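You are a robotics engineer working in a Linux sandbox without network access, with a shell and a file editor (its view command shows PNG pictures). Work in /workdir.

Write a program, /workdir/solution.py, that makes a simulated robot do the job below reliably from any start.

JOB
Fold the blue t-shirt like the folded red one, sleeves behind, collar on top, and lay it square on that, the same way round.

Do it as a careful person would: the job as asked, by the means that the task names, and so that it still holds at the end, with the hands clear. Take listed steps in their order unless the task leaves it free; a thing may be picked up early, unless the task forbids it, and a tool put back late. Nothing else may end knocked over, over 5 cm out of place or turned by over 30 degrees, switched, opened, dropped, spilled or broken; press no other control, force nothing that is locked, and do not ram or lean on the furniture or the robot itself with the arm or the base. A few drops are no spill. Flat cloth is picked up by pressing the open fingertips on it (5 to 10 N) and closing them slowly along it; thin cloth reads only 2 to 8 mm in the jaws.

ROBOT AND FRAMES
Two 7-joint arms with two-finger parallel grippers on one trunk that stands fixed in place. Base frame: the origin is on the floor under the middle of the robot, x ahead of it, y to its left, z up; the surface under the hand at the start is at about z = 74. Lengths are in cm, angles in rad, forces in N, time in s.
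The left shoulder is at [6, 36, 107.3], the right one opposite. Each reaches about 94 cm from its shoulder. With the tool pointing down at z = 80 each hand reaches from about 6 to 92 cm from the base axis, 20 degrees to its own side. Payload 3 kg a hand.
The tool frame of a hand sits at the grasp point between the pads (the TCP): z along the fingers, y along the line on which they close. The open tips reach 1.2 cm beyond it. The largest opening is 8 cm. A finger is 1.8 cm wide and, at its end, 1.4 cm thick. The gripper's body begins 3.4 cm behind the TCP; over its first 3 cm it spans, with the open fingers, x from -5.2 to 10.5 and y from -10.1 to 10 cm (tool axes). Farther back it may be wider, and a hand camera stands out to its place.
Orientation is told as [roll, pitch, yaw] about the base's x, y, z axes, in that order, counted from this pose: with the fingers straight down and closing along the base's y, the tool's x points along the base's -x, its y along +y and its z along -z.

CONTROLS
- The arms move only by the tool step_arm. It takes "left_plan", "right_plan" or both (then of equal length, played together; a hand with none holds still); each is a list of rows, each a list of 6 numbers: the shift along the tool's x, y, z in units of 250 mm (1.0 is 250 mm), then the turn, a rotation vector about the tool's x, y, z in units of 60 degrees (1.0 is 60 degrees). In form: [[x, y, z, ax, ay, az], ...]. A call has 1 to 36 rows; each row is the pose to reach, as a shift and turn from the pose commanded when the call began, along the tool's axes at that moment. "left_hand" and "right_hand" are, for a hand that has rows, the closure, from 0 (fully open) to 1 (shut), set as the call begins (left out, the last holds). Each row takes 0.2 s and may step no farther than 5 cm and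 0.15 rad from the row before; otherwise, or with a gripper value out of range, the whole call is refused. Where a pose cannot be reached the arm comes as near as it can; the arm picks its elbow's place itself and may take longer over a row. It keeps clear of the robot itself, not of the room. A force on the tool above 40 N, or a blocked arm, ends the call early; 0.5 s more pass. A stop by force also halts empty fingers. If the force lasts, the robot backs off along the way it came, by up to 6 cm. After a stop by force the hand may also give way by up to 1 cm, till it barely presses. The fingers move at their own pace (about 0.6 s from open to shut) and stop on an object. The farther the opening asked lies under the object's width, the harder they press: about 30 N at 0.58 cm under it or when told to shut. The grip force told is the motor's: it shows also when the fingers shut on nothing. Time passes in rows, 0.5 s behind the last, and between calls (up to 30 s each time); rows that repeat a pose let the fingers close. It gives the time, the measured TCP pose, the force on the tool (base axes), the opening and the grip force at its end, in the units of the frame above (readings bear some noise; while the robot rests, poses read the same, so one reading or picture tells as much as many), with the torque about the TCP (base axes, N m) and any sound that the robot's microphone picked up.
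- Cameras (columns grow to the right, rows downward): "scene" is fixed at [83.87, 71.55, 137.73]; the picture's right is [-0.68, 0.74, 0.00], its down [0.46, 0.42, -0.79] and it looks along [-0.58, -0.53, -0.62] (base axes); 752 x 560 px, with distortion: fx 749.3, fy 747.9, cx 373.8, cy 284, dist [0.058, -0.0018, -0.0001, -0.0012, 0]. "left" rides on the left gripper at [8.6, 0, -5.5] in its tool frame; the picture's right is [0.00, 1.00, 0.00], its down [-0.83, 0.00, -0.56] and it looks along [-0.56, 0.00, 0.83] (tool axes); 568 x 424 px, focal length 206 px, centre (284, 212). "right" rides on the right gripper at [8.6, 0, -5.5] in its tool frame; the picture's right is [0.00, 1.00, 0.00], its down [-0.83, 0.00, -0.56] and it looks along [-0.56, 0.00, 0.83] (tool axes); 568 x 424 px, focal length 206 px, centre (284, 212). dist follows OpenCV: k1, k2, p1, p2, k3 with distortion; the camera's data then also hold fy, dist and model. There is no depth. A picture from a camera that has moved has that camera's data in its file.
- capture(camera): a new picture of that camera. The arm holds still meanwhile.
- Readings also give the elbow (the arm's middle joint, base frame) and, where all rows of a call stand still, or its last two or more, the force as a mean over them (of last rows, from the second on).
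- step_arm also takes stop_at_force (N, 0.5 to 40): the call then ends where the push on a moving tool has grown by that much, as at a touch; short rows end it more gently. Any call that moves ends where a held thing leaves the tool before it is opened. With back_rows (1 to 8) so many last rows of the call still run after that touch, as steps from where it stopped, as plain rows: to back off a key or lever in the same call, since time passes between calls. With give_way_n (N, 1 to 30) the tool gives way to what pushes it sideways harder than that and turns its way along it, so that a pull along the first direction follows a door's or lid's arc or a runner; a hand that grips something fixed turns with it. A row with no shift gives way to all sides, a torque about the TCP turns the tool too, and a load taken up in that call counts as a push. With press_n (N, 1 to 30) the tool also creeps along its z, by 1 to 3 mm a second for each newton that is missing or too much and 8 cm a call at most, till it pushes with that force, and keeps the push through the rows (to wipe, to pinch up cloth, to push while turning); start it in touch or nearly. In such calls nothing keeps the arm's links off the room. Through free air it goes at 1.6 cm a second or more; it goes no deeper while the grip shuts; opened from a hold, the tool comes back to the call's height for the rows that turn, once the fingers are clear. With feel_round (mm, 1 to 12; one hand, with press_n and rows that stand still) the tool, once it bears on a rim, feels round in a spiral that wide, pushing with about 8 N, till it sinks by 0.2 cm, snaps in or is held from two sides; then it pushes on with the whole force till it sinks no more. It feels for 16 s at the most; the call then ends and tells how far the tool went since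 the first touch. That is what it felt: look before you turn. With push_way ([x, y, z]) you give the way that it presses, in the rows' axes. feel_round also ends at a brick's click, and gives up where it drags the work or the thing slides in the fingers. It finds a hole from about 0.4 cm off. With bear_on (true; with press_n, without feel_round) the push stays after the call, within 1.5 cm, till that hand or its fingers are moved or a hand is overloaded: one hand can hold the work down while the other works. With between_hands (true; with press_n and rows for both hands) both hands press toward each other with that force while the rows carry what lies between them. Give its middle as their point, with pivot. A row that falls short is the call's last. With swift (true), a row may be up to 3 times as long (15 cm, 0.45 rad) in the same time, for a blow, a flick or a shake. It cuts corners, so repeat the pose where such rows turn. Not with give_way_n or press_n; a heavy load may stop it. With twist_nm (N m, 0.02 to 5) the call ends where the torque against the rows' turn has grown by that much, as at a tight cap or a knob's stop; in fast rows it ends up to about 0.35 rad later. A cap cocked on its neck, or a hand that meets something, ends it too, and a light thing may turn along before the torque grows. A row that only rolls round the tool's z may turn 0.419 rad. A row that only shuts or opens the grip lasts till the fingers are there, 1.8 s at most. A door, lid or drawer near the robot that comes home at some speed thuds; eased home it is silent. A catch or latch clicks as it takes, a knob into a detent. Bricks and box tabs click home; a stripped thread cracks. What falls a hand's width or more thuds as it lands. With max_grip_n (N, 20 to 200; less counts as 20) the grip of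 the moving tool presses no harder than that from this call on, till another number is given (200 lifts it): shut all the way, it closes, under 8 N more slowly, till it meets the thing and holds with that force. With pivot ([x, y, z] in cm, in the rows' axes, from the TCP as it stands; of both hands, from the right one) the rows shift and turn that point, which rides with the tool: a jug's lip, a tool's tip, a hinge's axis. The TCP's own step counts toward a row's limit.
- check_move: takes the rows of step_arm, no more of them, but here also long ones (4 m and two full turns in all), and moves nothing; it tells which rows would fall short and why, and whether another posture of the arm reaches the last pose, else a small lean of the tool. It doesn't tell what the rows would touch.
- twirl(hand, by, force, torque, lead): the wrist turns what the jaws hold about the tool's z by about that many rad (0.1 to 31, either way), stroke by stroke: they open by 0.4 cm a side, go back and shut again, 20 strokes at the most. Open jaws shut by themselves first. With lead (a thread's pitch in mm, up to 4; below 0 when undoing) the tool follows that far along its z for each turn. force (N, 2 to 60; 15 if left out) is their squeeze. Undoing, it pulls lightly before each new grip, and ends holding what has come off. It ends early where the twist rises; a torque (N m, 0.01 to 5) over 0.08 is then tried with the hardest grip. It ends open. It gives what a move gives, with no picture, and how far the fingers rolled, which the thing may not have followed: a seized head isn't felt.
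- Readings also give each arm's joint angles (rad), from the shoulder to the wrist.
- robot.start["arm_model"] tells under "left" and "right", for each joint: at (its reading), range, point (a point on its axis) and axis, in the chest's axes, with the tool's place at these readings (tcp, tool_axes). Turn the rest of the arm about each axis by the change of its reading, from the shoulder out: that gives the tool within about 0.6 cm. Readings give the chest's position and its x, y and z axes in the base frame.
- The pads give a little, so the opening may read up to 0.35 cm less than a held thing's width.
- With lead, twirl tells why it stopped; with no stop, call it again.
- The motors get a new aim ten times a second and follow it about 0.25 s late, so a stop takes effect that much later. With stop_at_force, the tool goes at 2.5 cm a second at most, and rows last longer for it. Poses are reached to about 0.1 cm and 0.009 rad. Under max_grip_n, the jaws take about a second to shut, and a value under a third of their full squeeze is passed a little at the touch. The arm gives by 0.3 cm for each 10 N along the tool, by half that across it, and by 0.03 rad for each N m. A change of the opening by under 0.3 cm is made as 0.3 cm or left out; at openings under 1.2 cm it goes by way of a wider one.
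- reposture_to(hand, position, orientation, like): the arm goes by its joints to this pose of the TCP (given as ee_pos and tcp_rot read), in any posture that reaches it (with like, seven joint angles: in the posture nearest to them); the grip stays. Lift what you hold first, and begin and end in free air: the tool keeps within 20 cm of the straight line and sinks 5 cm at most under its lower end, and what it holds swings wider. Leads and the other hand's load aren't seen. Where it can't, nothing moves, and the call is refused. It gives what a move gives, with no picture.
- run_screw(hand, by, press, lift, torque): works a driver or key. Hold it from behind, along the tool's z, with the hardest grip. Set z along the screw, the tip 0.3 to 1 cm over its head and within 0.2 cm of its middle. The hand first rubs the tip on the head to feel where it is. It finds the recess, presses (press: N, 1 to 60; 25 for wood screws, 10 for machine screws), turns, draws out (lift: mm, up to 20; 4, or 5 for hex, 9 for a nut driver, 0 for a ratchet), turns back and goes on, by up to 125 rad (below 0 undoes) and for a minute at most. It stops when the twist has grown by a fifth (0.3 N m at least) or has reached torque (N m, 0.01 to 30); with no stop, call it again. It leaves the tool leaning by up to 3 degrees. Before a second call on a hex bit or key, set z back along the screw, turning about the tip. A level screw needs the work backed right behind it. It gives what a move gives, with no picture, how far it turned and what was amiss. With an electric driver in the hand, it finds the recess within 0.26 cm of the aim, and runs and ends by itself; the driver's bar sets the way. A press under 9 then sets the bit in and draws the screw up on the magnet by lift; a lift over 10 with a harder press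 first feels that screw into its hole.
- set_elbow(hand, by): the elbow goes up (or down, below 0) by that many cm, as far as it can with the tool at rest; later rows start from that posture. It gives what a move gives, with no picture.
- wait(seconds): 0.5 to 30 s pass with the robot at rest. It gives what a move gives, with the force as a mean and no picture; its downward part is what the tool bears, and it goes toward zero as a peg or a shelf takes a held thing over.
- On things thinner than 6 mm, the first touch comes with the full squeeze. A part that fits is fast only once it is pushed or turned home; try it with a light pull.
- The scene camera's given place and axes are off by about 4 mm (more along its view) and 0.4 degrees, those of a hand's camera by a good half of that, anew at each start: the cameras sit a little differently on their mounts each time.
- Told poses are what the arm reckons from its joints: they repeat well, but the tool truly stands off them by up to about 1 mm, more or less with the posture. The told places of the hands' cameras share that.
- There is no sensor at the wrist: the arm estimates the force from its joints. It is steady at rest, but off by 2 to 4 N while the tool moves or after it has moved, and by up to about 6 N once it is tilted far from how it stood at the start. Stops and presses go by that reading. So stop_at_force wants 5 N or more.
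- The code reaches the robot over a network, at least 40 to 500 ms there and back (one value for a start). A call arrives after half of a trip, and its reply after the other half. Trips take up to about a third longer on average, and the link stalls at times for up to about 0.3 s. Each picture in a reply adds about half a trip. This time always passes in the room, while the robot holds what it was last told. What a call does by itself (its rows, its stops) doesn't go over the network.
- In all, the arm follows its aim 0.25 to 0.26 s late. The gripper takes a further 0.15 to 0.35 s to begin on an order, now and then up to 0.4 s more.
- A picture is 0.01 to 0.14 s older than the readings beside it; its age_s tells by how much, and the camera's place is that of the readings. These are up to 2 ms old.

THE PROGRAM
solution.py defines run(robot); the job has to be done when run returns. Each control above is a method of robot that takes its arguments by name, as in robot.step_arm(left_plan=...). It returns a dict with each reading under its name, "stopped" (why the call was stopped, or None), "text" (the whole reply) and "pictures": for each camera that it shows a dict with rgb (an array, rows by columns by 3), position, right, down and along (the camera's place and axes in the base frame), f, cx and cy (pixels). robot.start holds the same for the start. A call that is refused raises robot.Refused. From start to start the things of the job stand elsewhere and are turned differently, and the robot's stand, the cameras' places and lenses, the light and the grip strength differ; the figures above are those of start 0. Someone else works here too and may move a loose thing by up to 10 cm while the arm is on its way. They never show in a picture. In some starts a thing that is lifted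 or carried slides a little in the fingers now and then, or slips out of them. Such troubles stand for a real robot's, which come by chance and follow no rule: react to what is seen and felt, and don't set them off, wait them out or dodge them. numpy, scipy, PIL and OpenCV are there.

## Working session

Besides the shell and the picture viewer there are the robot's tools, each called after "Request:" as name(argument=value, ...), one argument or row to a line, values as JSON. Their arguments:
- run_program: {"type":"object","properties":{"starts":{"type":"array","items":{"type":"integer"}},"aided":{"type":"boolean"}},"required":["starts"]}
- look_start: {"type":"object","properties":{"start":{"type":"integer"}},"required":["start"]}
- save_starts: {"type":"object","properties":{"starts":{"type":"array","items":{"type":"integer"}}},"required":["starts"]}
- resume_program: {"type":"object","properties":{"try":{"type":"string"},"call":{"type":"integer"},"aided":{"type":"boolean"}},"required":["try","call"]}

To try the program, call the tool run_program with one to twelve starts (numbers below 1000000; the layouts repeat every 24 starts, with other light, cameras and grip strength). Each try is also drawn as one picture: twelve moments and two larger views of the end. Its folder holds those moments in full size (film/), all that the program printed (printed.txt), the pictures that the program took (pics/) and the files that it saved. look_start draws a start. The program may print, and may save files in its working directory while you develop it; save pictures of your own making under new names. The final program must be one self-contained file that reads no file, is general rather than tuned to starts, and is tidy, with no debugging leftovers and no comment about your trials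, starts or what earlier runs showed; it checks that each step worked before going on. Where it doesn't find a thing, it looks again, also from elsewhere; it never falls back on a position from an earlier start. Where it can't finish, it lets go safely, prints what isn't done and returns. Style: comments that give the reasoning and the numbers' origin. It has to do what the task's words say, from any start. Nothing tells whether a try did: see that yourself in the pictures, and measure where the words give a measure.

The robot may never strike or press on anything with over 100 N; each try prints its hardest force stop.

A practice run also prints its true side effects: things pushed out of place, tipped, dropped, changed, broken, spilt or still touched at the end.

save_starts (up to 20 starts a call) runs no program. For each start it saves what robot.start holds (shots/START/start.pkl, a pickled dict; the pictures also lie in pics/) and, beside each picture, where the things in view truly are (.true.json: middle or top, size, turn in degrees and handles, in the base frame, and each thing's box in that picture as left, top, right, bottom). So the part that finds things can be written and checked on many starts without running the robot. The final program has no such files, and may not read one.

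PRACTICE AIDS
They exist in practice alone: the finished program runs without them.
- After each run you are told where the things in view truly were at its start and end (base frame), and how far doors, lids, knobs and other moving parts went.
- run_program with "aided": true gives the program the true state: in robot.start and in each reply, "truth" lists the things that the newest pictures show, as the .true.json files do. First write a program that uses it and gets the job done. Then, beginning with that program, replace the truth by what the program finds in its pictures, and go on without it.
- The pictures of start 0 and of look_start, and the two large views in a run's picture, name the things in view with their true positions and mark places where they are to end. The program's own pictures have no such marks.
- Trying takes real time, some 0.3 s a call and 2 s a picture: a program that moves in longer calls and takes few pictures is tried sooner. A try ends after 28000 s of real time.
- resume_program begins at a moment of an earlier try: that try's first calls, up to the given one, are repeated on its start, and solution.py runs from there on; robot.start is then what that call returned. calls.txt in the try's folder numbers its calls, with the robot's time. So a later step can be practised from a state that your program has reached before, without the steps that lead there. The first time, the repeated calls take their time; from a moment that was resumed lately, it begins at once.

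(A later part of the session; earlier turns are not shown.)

View /workdir/start0/pics/000_scene.png

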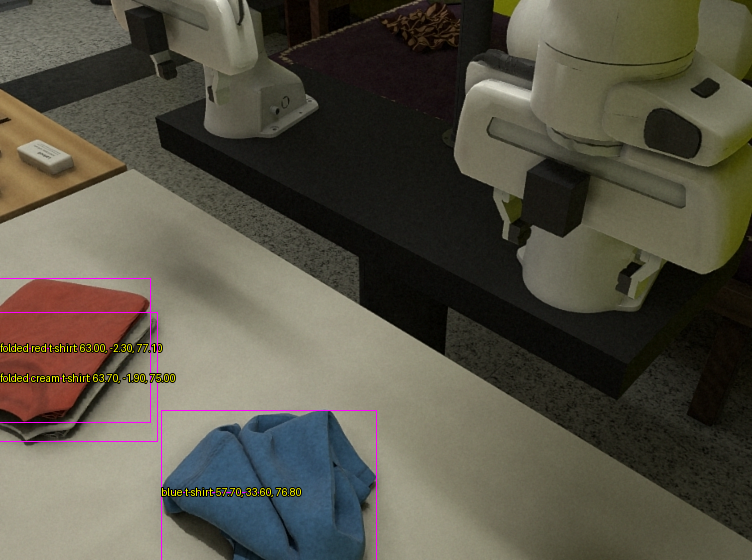

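```bash
cd /workdir; for r in 025 026 027; do echo == $r; ls runs/${r}_start5; cat runs/${r}_start5/log.txt | cut -c1-260; done; ls runs/011_start5 runs/010_start2 runs/017_start2; cat runs/011_start5/log.txt | cut -c1-200 | head -40
```

```text
== 025
a3.pkl
b1.pkl
b2.pkl
calls.txt
d1.pkl
film
film.png
log.txt
pics
printed.txt
solution.py
w0.png
a3 t 83.2
hover t=88.4 L p[80.8, 17.7, 85.9] f[0.4, -0.1, 0.7] w4.00 e[36, 28, 118] R p[50.8, 17.1, 85.9] f[1.5, 0.6, 1.5] w4.03 e[17, -12, 127]
  pinch left [80.8, 17.6, 75.5] z 75.49 lean [0.4, 0.0] w 0.34 right [50.9, 17.1, 75.8] z 75.8 lean [28.1, 0.6] w 0.32
lifted t=97.2 L p[81.3, 9.6, 90.1] f[-1.0, -0.7, -1.9] w0.32 e[36, 26, 116] R p[50.8, 9.1, 90.2] f[0.4, 0.0, -0.5] w0.32 e[15, -18, 133]
laid t=100.0 L p[81.0, 25.7, 76.8] f[-0.6, 0.2, -1.7] w0.32 e[38, 35, 115] R p[50.5, 25.1, 76.9] f[1.0, -0.9, 0.4] w0.32 e[18, -7, 114]
b1 t 108.9
   top 77.3 [67.9, 14.9, 74.7] [[45.8, 1.3, 74.5], [47.2, 20.7, 74.2], [77.5, 16.6, 74.9], [77.1, -1.8, 74.1]]
[87.5, 17.9] 0.03 83 [87.5, 17.9] 0.03 83
hover t=114.2 L p[80.8, 8.4, 85.9] f[-2.6, -1.3, -0.5] w3.83 e[35, 25, 116] R p[50.9, 7.5, 85.8] f[0.6, -1.0, -0.5] w3.83 e[16, -16, 131]
  pinch left [80.9, 8.4, 75.5] z 75.53 lean [6.0, -0.2] w 0.36 right [51.0, 7.5, 75.8] z 75.77 lean [28.1, 1.1] w 0.31
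lifted t=121.7 L p[80.9, 16.4, 90.1] f[-2.9, 0.9, -0.7] w0.36 e[34, 29, 122] R p[50.5, 15.4, 90.2] f[1.8, 0.8, -0.8] w0.31 e[16, -15, 130]
laid t=124.4 L p[81.4, 0.4, 76.8] f[-2.7, 0.6, -1.4] w0.36 e[34, 20, 109] R p[51.0, -0.6, 76.9] f[1.8, 0.3, 1.5] w0.31 e[20, -13, 125]
b2 t 133.2
   top 76.8 [68.2, 9.9, 74.7] [[46.4, 1.2, 74.8], [47.5, 16.8, 74.2], [77.1, 15.2, 74.8], [77.2, 9.9, 74.1]]
strip [65.9, 9.7] 2.64 -20.95 22.3 -11.54 12.07
  pinch left [66.0, 16.1, 75.7] z 75.71 lean [1.3, -21.8] w 0.39 right [66.5, 3.3, 75.9] z 75.88 lean [-0.7, 22.0] w 0.46
[(-9.25, 25, 35), (1.75, 25, 35), (1.75, 23, 35), (0.75, 14, 33), (-3.5, 8.5, 28), (-6.5, 5.5, 24), (-8.3, 3.8, 20), (-9.3, 3, 18)]
over t=157.1 L p[64.1, -24.6, 103.0] f[-1.9, 1.2, -0.9] w0.37 e[22, 14, 126] R p[64.9, -38.3, 102.8] f[0.5, 2.0, -0.9] w0.44 e[15, -37, 139]
laid t=159.6 L p[64.0, -24.7, 81.0] f[-1.3, -0.6, -1.2] w0.37 e[29, 14, 114] R p[64.7, -38.3, 80.9] f[0.2, 1.2, 1.7] w0.44 e[29, -40, 131]
d1 t 170.4
packet [73.3, -31.0] 2.73 20.48 24.98 0.87
{'name': 'blue t-shirt', 'centre': [72.2, -31.3, 78.8], 'corners': [[63.1, -21.4, 78.8], [64.1, -43.1, 80.0], [82.4, -41.7, 76.5], [79.1, -17.8, 75.2]], 'top_z': 81.8, 'own_corners': [[78.1, -40.3, 75.3], [76.5, -24.1, 78.3], [73.4, -19.2, 74.7], [75.7, -35.1,
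== 026
a3.pkl
calls.txt
film
film.png
log.txt
pics
printed.txt
solution.py
a3 t 83.2
no clear grasp left [81.1, -0.9] [81.1, -0.9, 75.9, 0.0, 0.4, 0.0]
hover t=89.0 L p[81.2, -1.0, 85.9] f[-1.4, -0.2, 0.7] w4.00 e[33, 20, 115] R p[51.2, -1.5, 85.9] f[1.6, -1.0, 0.0] w4.03 e[15, -18, 133]
STOP Stopped("the arm fell short{'left': array([81.1, -0.9, 75.9,  0. ,  0.4,  0. ]), 'right': array([51.2, -1.5, 75.9,  3.2,  0.5,  0. ])}") ['         ~^^^^^^^^^', '    under(A,robot,R,F,-1,4)', '  File "/workdir/dev/exp11.py", line 39, in under', '    ~~~~~
at stop t=91.3 L p[81.2, -0.8, 78.4] f[-0.9, -0.1, -0.2] w3.71 e[33, 18, 110] R p[51.1, -1.5, 80.2] f[0.5, 0.4, -0.1] w3.72 e[17, -14, 129]
== 027
a3.pkl
calls.txt
film
film.png
log.txt
pics
printed.txt
solution.py
a3 t 83.2
hover t=90.5 L p[81.2, -0.9, 85.9] f[-1.6, 1.2, 0.7] w4.00 e[34, 20, 115] R p[51.2, -1.5, 85.9] f[0.6, 0.6, -0.3] w4.03 e[19, -23, 134]
  pinch left [81.3, 0.7, 75.7] z 75.72 lean [22.0, 0.5] w 0.37 right [51.2, 0.2, 75.7] z 75.67 lean [14.9, 0.3] w 0.37
lifted t=98.2 L p[81.4, 9.8, 90.2] f[-2.2, -1.2, 1.5] w0.36 e[33, 26, 123] R p[50.7, 9.2, 90.2] f[0.5, -0.4, -1.4] w0.37 e[18, -20, 133]
laid t=101.0 L p[81.6, -3.7, 76.9] f[-4.6, -0.6, 0.7] w0.36 e[33, 18, 107] R p[51.1, -4.3, 76.8] f[0.1, 0.3, -0.2] w0.36 e[27, -25, 129]
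STOP Stopped("stopped in row 6 (left hand): the arm was blocked (arm near the other arm); the commanded pose is now the measured one{'left': array([81.8, -8.8, 84. , -3.1,  0.7, -0.1]), 'right': array([51.1, -9.3, 84. ,  0. ,  0.3,  0.1])}") ['         ~^^^^^^
at stop t=103.3 L p[81.6, -6.3, 77.2] f[-3.2, -1.4, 0.4] w3.76 e[33, 17, 106] R p[51.0, -6.9, 77.0] f[0.6, -0.2, 0.2] w3.76 e[28, -26, 130]
runs/010_start2:
a1.pkl
a2.pkl
a3.pkl
b1l.pkl
calls.txt
film
film.png
log.txt
pics
printed.txt
solution.py

runs/011_start5:
a3.pkl
b1l.pkl
b1r.pkl
b2l.pkl
b2r.pkl
c1.pkl
c2.pkl
calls.txt
film
film.png
log.txt
pics
printed.txt
solution.py

runs/017_start2:
a1.pkl
calls.txt
film
film.png
log.txt
pics
printed.txt
solution.py
wall 3962.7
a3 t=83.2 L p[68.5, 11.0, 112.6] f[0.1, 0.0, -1.2] w4.00 e[28, 28, 130] R p[42.0, -36.0, 106.0] f[0.5, -0.1, -0.7] w4.03 e[-4, -36, 138]
    {'name': 'blue t-shirt', 'centre': [68.2, 8.4, 74.5], 'corners': [[45.9, 22.2, 75.2], [45.9, -7.4, 75.5], [83.1, -8.3, 74.8], [81.7, 27.2, 77.2]], 'top_z': 77.3, 'own_corners': [[46.3, -7.6, 74.6]
fit [87.9, 8.5] 1.13 111
hover t=86.8 L p[47.2, 22.4, 87.0] f[-1.3, -0.8, 0.9] w4.00 e[16, 33, 138] R p[42.0, -36.0, 106.0] f[1.2, 1.6, -1.2] w4.03 e[-4, -36, 138]
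down t=89.6 L p[47.2, 22.4, 75.5] f[-2.1, 0.6, 3.5] w3.71 e[25, 30, 133] R p[42.0, -36.0, 106.0] f[1.6, 1.9, -0.5] w4.03 e[-4, -36, 138]
closed t=91.2 L p[47.4, 20.7, 75.5] f[-0.8, 1.7, 4.1] w0.31 e[25, 29, 133] R p[42.0, -36.0, 106.0] f[1.5, 1.5, -0.6] w4.03 e[-4, -36, 138]
folded t=93.1 L p[47.0, 12.6, 76.8] f[-1.0, -0.2, 2.2] w0.29 e[22, 22, 132] R p[42.0, -36.0, 106.0] f[1.5, 1.5, 0.0] w4.03 e[-4, -36, 138]
b1l t=98.4 L p[70.0, 11.0, 108.5] f[0.5, -0.4, 0.3] w3.79 e[30, 27, 128] R p[42.0, -36.0, 106.0] f[1.1, 0.2, -0.4] w4.03 e[-4, -36, 138]
    {'name': 'blue t-shirt', 'centre': [67.7, 8.2, 74.6], 'corners': [[45.2, 16.8, 74.2], [45.4, -7.0, 75.4], [82.8, -8.2, 74.8], [79.3, 28.1, 76.1]], 'top_z': 77.8, 'own_corners': [[45.8, -7.2, 74.5]
fit [87.5, 9.1] 1.33 89
hover t=100.5 L p[73.8, 25.9, 87.0] f[-1.9, 0.6, -0.5] w3.79 e[32, 32, 127] R p[42.0, -36.0, 106.0] f[0.9, 0.4, 0.6] w4.03 e[-4, -36, 138]
down t=103.4 L p[73.9, 25.9, 75.6] f[-2.3, 0.3, 5.3] w3.79 e[35, 31, 121] R p[42.0, -36.0, 106.0] f[0.7, 0.3, 0.9] w4.03 e[-4, -36, 138]
closed t=105.0 L p[74.0, 24.2, 75.6] f[-2.2, 2.4, 5.5] w0.48 e[35, 31, 121] R p[42.0, -36.0, 106.0] f[1.6, 0.6, 1.1] w4.03 e[-4, -36, 138]
folded t=107.0 L p[76.0, 12.3, 76.7] f[-1.4, -0.5, -0.4] w0.44 e[35, 22, 110] R p[42.0, -36.0, 106.0] f[0.0, 0.8, 0.1] w4.03 e[-4, -36, 138]
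b2l t=111.7 L p[68.4, 8.6, 108.6] f[-1.0, -0.1, 0.3] w3.76 e[28, 27, 129] R p[42.0, -36.0, 106.0] f[1.0, 0.4, 0.1] w4.03 e[-4, -36, 138]
    {'name': 'blue t-shirt', 'centre': [68.1, 6.1, 74.6], 'corners': [[45.7, 16.8, 75.1], [45.4, -7.0, 75.4], [82.8, -8.3, 74.8], [86.1, 17.8, 75.0]], 'top_z': 77.7, 'own_corners': [[45.7, -7.3, 74.5]
fit [87.5, 8.6] 0.95 80
hover t=118.0 L p[42.0, 36.0, 106.0] f[0.1, 1.3, -1.2] w3.76 e[-4, 36, 138] R p[50.8, -6.7, 86.9] f[1.6, 1.7, -0.1] w4.03 e[20, -27, 135]
down t=120.8 L p[42.0, 36.0, 106.0] f[0.4, 0.9, -1.0] w3.76 e[-4, 36, 138] R p[50.8, -6.7, 75.5] f[-0.8, 0.6, 5.0] w3.72 e[26, -23, 130]
closed t=122.4 L p[42.0, 36.0, 106.0] f[0.5, 0.8, -1.0] w3.76 e[-4, 36, 138] R p[50.9, -5.0, 75.5] f[1.0, -0.3, 6.3] w0.31 e[26, -22, 129]
folded t=124.4 L p[42.0, 36.0, 106.0] f[0.2, 0.8, -0.9] w3.76 e[-4, 36, 138] R p[50.3, 3.1, 76.7] f[1.7, 0.1, 0.9] w0.31 e[24, -16, 126]
b1r t=129.0 L p[42.0, 36.0, 106.0] f[0.0, 0.3, -0.6] w3.76 e[-4, 36, 138] R p[64.8, 5.3, 108.7] f[-0.1, 1.7, 0.6] w3.81 e[27, -22, 128]
    {'name': 'blue t-shirt', 'centre': [67.5, 6.3, 74.7], 'corners': [[45.7, 16.7, 75.1], [45.5, -1.2, 75.2], [79.8, -9.9, 74.7], [86.3, 17.4, 75.0]], 'top_z': 77.6, 'own_corners': [[45.3, 2.4, 75.4],
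fit [88.0, 9.2] -1.39 54
hover t=131.0 L p[42.0, 35.9, 106.0] f[0.2, 0.4, -0.6] w3.76 e[-4, 36, 138] R p[71.6, -9.7, 86.9] f[0.6, 1.6, -1.0] w3.81 e[31, -26, 126]
down t=133.9 L p[42.0, 36.0, 106.0] f[-0.9, -0.2, 0.2] w3.76 e[-4, 36, 138] R p[71.6, -9.7, 75.7] f[0.9, -0.1, 4.9] w3.81 e[34, -25, 120]
closed t=135.5 L p[42.0, 36.0, 106.0] f[-0.9, 0.0, -0.1] w3.76 e[-4, 36, 138] R p[71.6, -8.0, 75.7] f[1.5, -1.9, 6.3] w0.27 e[34, -24, 119]
folded t=137.9 L p[42.0, 36.0, 106.0] f[-1.4, -0.6, -0.3] w3.76 e[-4, 36, 138] R p[73.5, 8.2, 76.8] f[0.5, 0.9, 0.2] w0.27 e[31, -15, 110]
b2r t=141.8 L p[42.0, 36.0, 106.0] f[-0.8, 0.0, -0.9] w3.76 e[-4, 36, 138] R p[62.9, 9.8, 108.6] f[0.7, 1.0, -0.2] w3.77 e[26, -20, 128]
    {'name': 'blue t-shirt', 'centre': [67.9, 8.7, 74.8], 'corners': [[45.7, 16.7, 75.0], [45.1, -0.7, 74.4], [85.6, -1.1, 74.6], [86.8, 17.1, 75.0]], 'top_z': 78.1, 'own_corners': [[45.5, 4.7, 75.1],
strip [66.0, 8.6] [1.0, 0.0] -20.9 21.79 -9.72 9.46
hover t=153.0 L p[45.7, 14.2, 83.0] f[0.0, 1.5, -1.9] w3.76 e[19, 28, 136] R p[45.9, 2.2, 83.0] f[0.9, 0.8, -0.6] w3.77 e[25, -27, 133]
down t=155.6 L p[45.8, 14.2, 75.9] f[0.3, 3.1, 4.4] w3.76 e[24, 25, 132] R p[46.0, 2.3, 75.9] f[-0.2, -1.6, 5.3] w3.76 e[29, -26, 128]
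closed t=157.2 L p[47.4, 14.2, 75.9] f[-2.5, 0.4, 3.7] w0.27 e[24, 25, 132] R p[47.6, 2.4, 75.9] f[-1.3, 2.2, 5.1] w0.31 e[30, -26, 128]
halved t=162.0 L p[70.9, 14.9, 77.0] f[-0.6, 1.0, -1.0] w0.27 e[33, 27, 123] R p[71.2, 2.5, 77.0] f[0.6, 1.6, 2.0] w0.29 e[36, -26, 117]
c1 t=171.6 L p[42.0, 36.0, 106.0] f[-0.8, 0.2, -1.3] w3.77 e[-4, 36, 138] R p[65.5, 8.6, 98.9] f[0.5, -1.2, -0.3] w3.79 e[28, -20, 125]
    {'name': 'blue t-shirt', 'centre': [64.5, 8.5, 75.3], 'corners': [[54.9, 17.8, 74.8], [54.9, -0.7, 75.8], [75.8, -0.6, 74.9], [75.7, 17.7, 75.0]], 'top_z': 78.5, 'own_corners': [[73.3, 5.3, 75.4],
packet [65.6, 7.9] 0.0 22.25 18.75 0.9
pressed t=180.4 L p[42.0, 36.0, 106.0] f[-0.7, -0.2, -1.2] w3.77 e[-4, 36, 138] R p[65.6, 7.9, 78.4] f[1.4, 2.3, 1.0] w8.01 e[31, -18, 118]
```

```bash
cd /workdir; python3 dev/sheet.py 010 a1,a2,a3 "cols=6,S=4,half=32,only=[2,3,4,5,6,7,8,9]"; ls runs | grep ^010
```

```text
010_start1
010_start10
010_start11
010_start16
010_start2
010_start3
010_start4
010_start5
010_start6
010_start7
010_start8
010_start9
```

View /tmp/a.png

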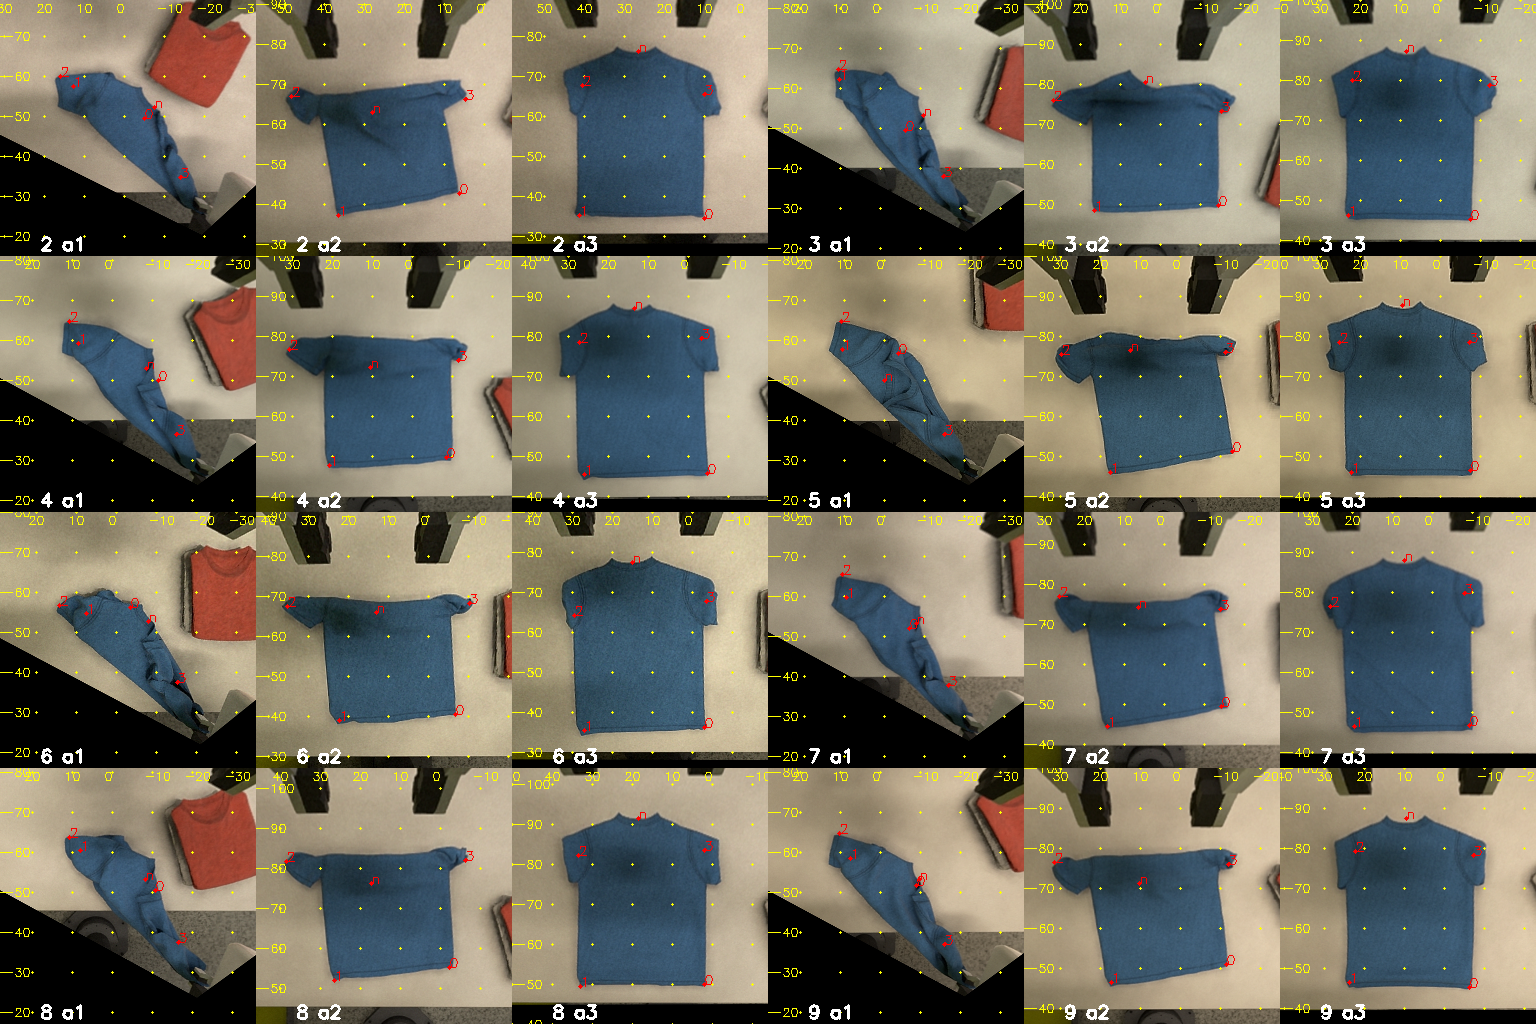

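```bash
cd /workdir; python3 dev/sheet.py 025 a3,b1,b2,d1 "cols=4,S=7,half=28,out='/tmp/b.png'"; python3 dev/sheet.py 017 a1,a2,a3 "cols=6,S=4,half=32,out='/tmp/c.png'"; for d in runs/017_*; do echo $d; cut -c1-170 $d/log.txt | grep -v "{'name'" | head -14; done | head -120
```

```text
runs/017_start0
place [35, 47] -20.0 83.98 5.6 3.53
  pinch left [57.7, 23.6, 76.4] z 76.42 lean [-0.0, 0.1] w 0.39
STOP KeyError('clock') ['         ~^^^^^^^^^', '    m=to_flat(A,robot,R,v)', "    m=look(A,robot,'right',S+(r0-4)*way(az),'a1',40,None,others=False)", "    pickle.dump(di
at stop t=23.5 L p[30.6, 31.3, 85.0] f[0.9, -1.0, -1.4] w0.37 e[8, 35, 140] R p[58.0, 19.7, 106.0] f[2.5, 2.0, -0.3] w8.00 e[24, -17, 127]
runs/017_start1
place [37, 21] -12.0 76.55 13.51 6.24
  pinch left [64.6, 5.5, 76.3] z 76.28 lean [0.0, 0.3] w 0.43
STOP KeyError('clock') ['         ~^^^^^^^^^', '    m=to_flat(A,robot,R,v)', "    m=look(A,robot,'right',S+(r0-4)*way(az),'a1',40,None,others=False)", "    pickle.dump(di
at stop t=23.3 L p[37.4, 16.4, 84.9] f[0.7, 0.0, -1.0] w0.41 e[12, 32, 139] R p[66.1, -0.6, 106.7] f[-0.9, -0.5, 1.3] w8.00 e[27, -24, 129]
runs/017_start10
place [40, 24] -16.0 77.97 12.62 3.88
  pinch left [66.5, -8.1, 75.7] z 75.71 lean [-0.2, -0.0] w 0.61
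STOP KeyError('clock') ['         ~^^^^^^^^^', '    m=to_flat(A,robot,R,v)', "    m=look(A,robot,'right',S+(r0-4)*way(az),'a1',40,None,others=False)", "    pickle.dump(di
at stop t=25.3 L p[37.4, 16.4, 85.0] f[0.2, -0.9, 0.1] w0.58 e[12, 32, 139] R p[66.1, -0.6, 106.7] f[-0.5, 0.5, -0.1] w8.00 e[27, -24, 129]
runs/017_start11
place [43, 20] -12.0 81.85 14.28 2.24
  pinch left [71.0, -4.6, 76.5] z 76.51 lean [0.0, 0.2] w 0.41
STOP KeyError('clock') ['         ~^^^^^^^^^', '    m=to_flat(A,robot,R,v)', "    m=look(A,robot,'right',S+(r0-4)*way(az),'a1',40,None,others=False)", "    pickle.dump(di
at stop t=21.9 L p[37.4, 16.4, 84.8] f[-2.5, -2.0, 0.7] w0.38 e[13, 32, 139] R p[66.1, -0.6, 106.7] f[-1.0, 1.3, -0.3] w8.00 e[27, -24, 129]
runs/017_start12
place [43, 20] -12.0 81.85 12.58 2.24
  pinch left [67.7, -13.3, 76.1] z 76.07 lean [0.6, -2.8] w 0.53
STOP KeyError('clock') ['         ~^^^^^^^^^', '    m=to_flat(A,robot,R,v)', "    m=look(A,robot,'right',S+(r0-4)*way(az),'a1',40,None,others=False)", "    pickle.dump(di
at stop t=26.8 L p[38.1, 17.5, 85.0] f[0.4, -1.9, -0.4] w0.53 e[13, 32, 139] R p[66.3, 0.9, 106.8] f[-3.0, 0.3, 1.8] w8.01 e[27, -23, 128]
runs/017_start13
place [40, 21] -16.0 78.46 16.1 3.88
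  pinch left [72.1, -2.8, 76.3] z 76.3 lean [0.1, 0.2] w 0.37
STOP KeyError('clock') ['         ~^^^^^^^^^', '    m=to_flat(A,robot,R,v)', "    m=look(A,robot,'right',S+(r0-4)*way(az),'a1',40,None,others=False)", "    pickle.dump(di
at stop t=23.1 L p[37.4, 16.4, 84.9] f[-0.8, -0.4, 0.6] w0.34 e[12, 32, 139] R p[66.1, -0.6, 106.7] f[-1.3, 1.3, 0.1] w8.00 e[27, -24, 129]
runs/017_start2
place [37, 27] -16.0 76.76 6.8 5.88
  pinch left [61.0, 3.4, 75.8] z 75.8 lean [-0.1, 0.1] w 0.49
STOP KeyError('clock') ['         ~^^^^^^^^^', '    m=to_flat(A,robot,R,v)', "    m=look(A,robot,'right',S+(r0-4)*way(az),'a1',40,None,others=False)", "    pickle.dump(di
at stop t=21.6 L p[39.1, 19.8, 84.9] f[-0.8, 0.8, 0.4] w0.47 e[13, 33, 139] R p[66.7, 4.0, 106.6] f[0.6, -0.2, -0.4] w8.00 e[27, -22, 128]
runs/017_start21
place [40, 24] -16.0 77.97 7.69 3.88
no clear grasp left [65.9, -5.8] [65.9, -5.8, 75.9, -1.5, 0.0, -0.0]
  pinch left [65.9, -5.8, 76.4] z 76.39 lean [0.1, 0.0] w 0.46
STOP KeyError('clock') ['         ~^^^^^^^^^', '    m=to_flat(A,robot,R,v)', "    m=look(A,robot,'right',S+(r0-4)*way(az),'a1',40,None,others=False)", "    pickle.dump(di
at stop t=26.7 L p[39.3, 19.8, 85.1] f[-0.8, 1.3, 2.4] w0.44 e[13, 33, 139] R p[66.7, 3.9, 106.6] f[0.6, 1.1, 0.9] w8.01 e[27, -22, 128]
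runs/017_start23
place [48, 25] -16.0 85.73 14.26 1.88
  pinch left [71.6, 1.4, 76.1] z 76.12 lean [0.1, 0.2] w 0.59
STOP KeyError('clock') ['         ~^^^^^^^^^', '    m=to_flat(A,robot,R,v)', "    m=look(A,robot,'right',S+(r0-4)*way(az),'a1',40,None,others=False)", "    pickle.dump(di
at stop t=21.9 L p[38.3, 18.0, 84.8] f[-0.5, -1.2, -1.5] w0.51 e[13, 32, 139] R p[66.9, 1.9, 106.7] f[-0.4, -0.7, 1.2] w8.00 e[28, -23, 127]
runs/017_start3
place [43, 20] -12.0 81.85 16.54 2.24
  pinch left [67.9, -8.0, 76.2] z 76.2 lean [-0.1, 0.2] w 0.46
STOP KeyError('clock') ['         ~^^^^^^^^^', '    m=to_flat(A,robot,R,v)', "    m=look(A,robot,'right',S+(r0-4)*way(az),'a1',40,None,others=False)", "    pickle.dump(di
at stop t=22.9 L p[37.3, 16.4, 84.8] f[0.7, 0.1, -1.8] w0.41 e[12, 32, 139] R p[66.1, -0.7, 106.7] f[-0.6, -0.9, 0.3] w7.99 e[27, -24, 129]
runs/017_start5
place [43, 24] -16.0 80.87 18.17 1.88
  pinch left [72.8, 0.1, 76.0] z 76.03 lean [-0.0, 0.4] w 0.59
STOP KeyError('clock') ['         ~^^^^^^^^^', '    m=to_flat(A,robot,R,v)', "    m=look(A,robot,'right',S+(r0-4)*way(az),'a1',40,None,others=False)", "    pickle.dump(di
at stop t=21.8 L p[37.3, 16.4, 84.6] f[-1.4, -0.2, -0.2] w0.54 e[13, 32, 139] R p[66.0, -0.6, 106.7] f[0.6, -0.7, -1.6] w8.01 e[27, -24, 129]
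runs/017_start8
place [48, 25] -16.0 85.73 12.47 1.88
  pinch left [73.1, 9.2, 76.3] z 76.29 lean [0.1, 0.2] w 0.46
STOP KeyError('clock') ['         ~^^^^^^^^^', '    m=to_flat(A,robot,R,v)', "    m=look(A,robot,'right',S+(r0-4)*way(az),'a1',40,None,others=False)", "    pickle.dump(di
at stop t=23.0 L p[38.9, 19.2, 85.0] f[0.5, 0.3, -0.8] w0.43 e[13, 32, 139] R p[67.1, 3.5, 106.7] f[-3.4, -1.7, -0.2] w7.99 e[28, -22, 127]
```

View /tmp/b.png

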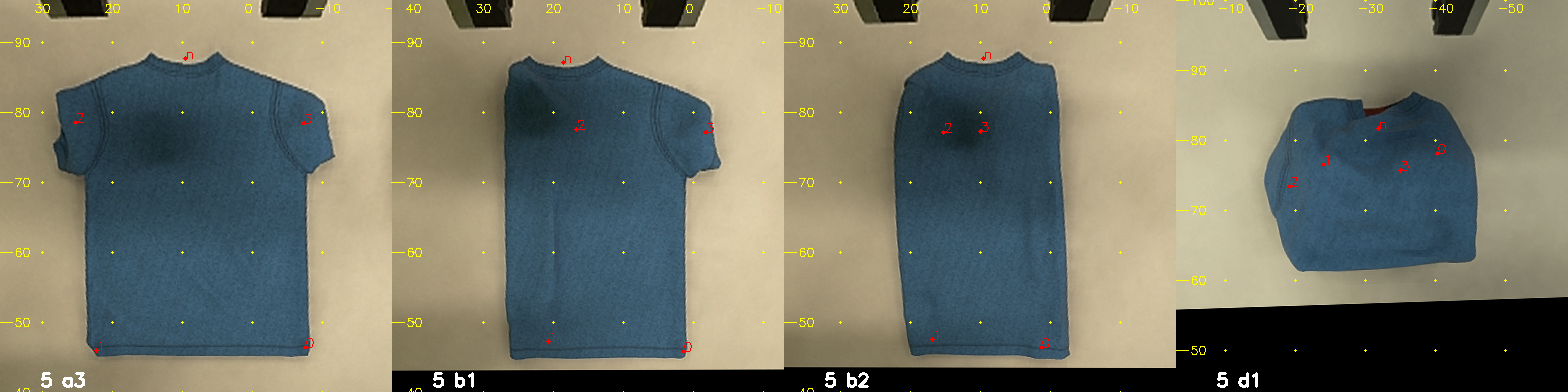

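```bash
cd /workdir; python3 dev/sheet.py 017 a1 "cols=6,S=4,half=32,out='/tmp/c.png'"; cat dev/fake.py | head -60; cat dev/vis.py | head -40
```

```text
# A kinematic stand-in that only checks the rows' limits and logs the path.
import numpy as np,pickle,json,sys,os
from scipy.spatial.transform import Rotation as Rot
DOWN=np.diag([-1.,1,-1])
class Fake:
    class Refused(Exception): pass
    def __init__(s,n,truths):
        s.start=pickle.load(open(f'/workdir/shots/{n}/start.pkl','rb')); s.start['truth']=json.load(open(f'/workdir/shots/{n}/pics/000_left.true.json'))['things']
        s.st={k:v for k,v in s.start.items()}; s.truths=truths
    def step_arm(s,**k):
        n=0
        for h in('left','right'):
            if h+'_plan' in k:
                rows=np.array(k[h+'_plan']); n=len(rows); assert 1<=n<=36
                m=3 if k.get('swift') else 1; prev=np.zeros(6)
                for r in rows:
                    assert np.linalg.norm(r[:3]-prev[:3])*25<=5*m+1e-6
                    assert (Rot.from_rotvec(prev[3:]*np.pi/3).inv()*Rot.from_rotvec(r[3:]*np.pi/3)).magnitude()<=.15*m+1e-6
                    prev=r
                if 'stop_at_force' in k: prev=prev*.2
                R=Rot.from_euler('xyz',s.st[h+'_tcp_rot']).as_matrix()@DOWN
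                s.st[h+'_ee_pos']=(np.array(s.st[h+'_ee_pos'])+R@prev[:3]*25).tolist()
                s.st[h+'_tcp_rot']=Rot.from_matrix(R@Rot.from_rotvec(prev[3:]*np.pi/3).as_matrix()@DOWN).as_euler('xyz').tolist()
            if h+'_hand' in k: s.st[h+'_width']=max(.4,8*(1-k[h+'_hand']))
        s.st['clock']+=.2*n+.7; s.st['stopped']='as was asked' if 'stop_at_force' in k else None
        return dict(s.st)
    def capture(s,camera):
        return dict(s.st,truth=[dict(s.truths.pop(0) if len(s.truths)>1 else s.truths[0],name='blue')])
import numpy as np, cv2
def project(p, P):
    P=np.asarray(P,float); d=P-np.asarray(p['position'])
    x=d@np.asarray(p['right']); y=d@np.asarray(p['down']); z=d@np.asarray(p['along'])
    zz=np.where(z>1e-3,z,1e-3)
    x=x/zz;y=y/zz
    if 'dist' in p:
        k1,k2,p1,p2,k3=p['dist']; r2=np.minimum(x*x+y*y,4)
        g=1+k1*r2+k2*r2**2+k3*r2**3
        x,y=x*g+2*p1*x*y+p2*(r2+2*x*x), y*g+p1*(r2+2*y*y)+2*p2*x*y
    u=p['f']*x+p['cx']; v=p.get('fy',p['f'])*y+p['cy']
    return np.stack([np.where(z>1e-3,u,-1e4),v],-1)
def ortho(p,z=74.,x0=10,x1=110,y0=-80,y1=90,s=5):
    # picture rows: x from far (top) to near; cols: y from left to right
    xs=x1-(np.arange(int((x1-x0)*s))+.5)/s; ys=y1-(np.arange(int((y1-y0)*s))+.5)/s
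    X,Y=np.meshgrid(xs,ys,indexing='ij')
    uv=project(p,np.stack([X,Y,np.full_like(X,z)],-1)).astype(np.float32)
    return cv2.remap(p['rgb'],uv[...,0],uv[...,1],cv2.INTER_CUBIC)
def grid(im,x0=10,x1=110,y0=-80,y1=90,s=5,step=10):
    im=im.copy()
    for x in range(int(np.ceil(x0/step))*step,int(x1)+1,step):
        r=int((x1-x)*s); cv2.line(im,(0,r),(12,r),(255,255,0),1); cv2.putText(im,str(x),(14,r+4),0,.4,(255,255,0),1)
        for y in range(int(np.ceil(y0/step))*step,int(y1)+1,step):
            cv2.circle(im,(int((y1-y)*s),r),1,(255,255,0),-1)
    for y in range(int(np.ceil(y0/step))*step,int(y1)+1,step):
        c=int((y1-y)*s); cv2.putText(im,str(y),(c-8,12),0,.4,(255,255,0),1)
    return im
```

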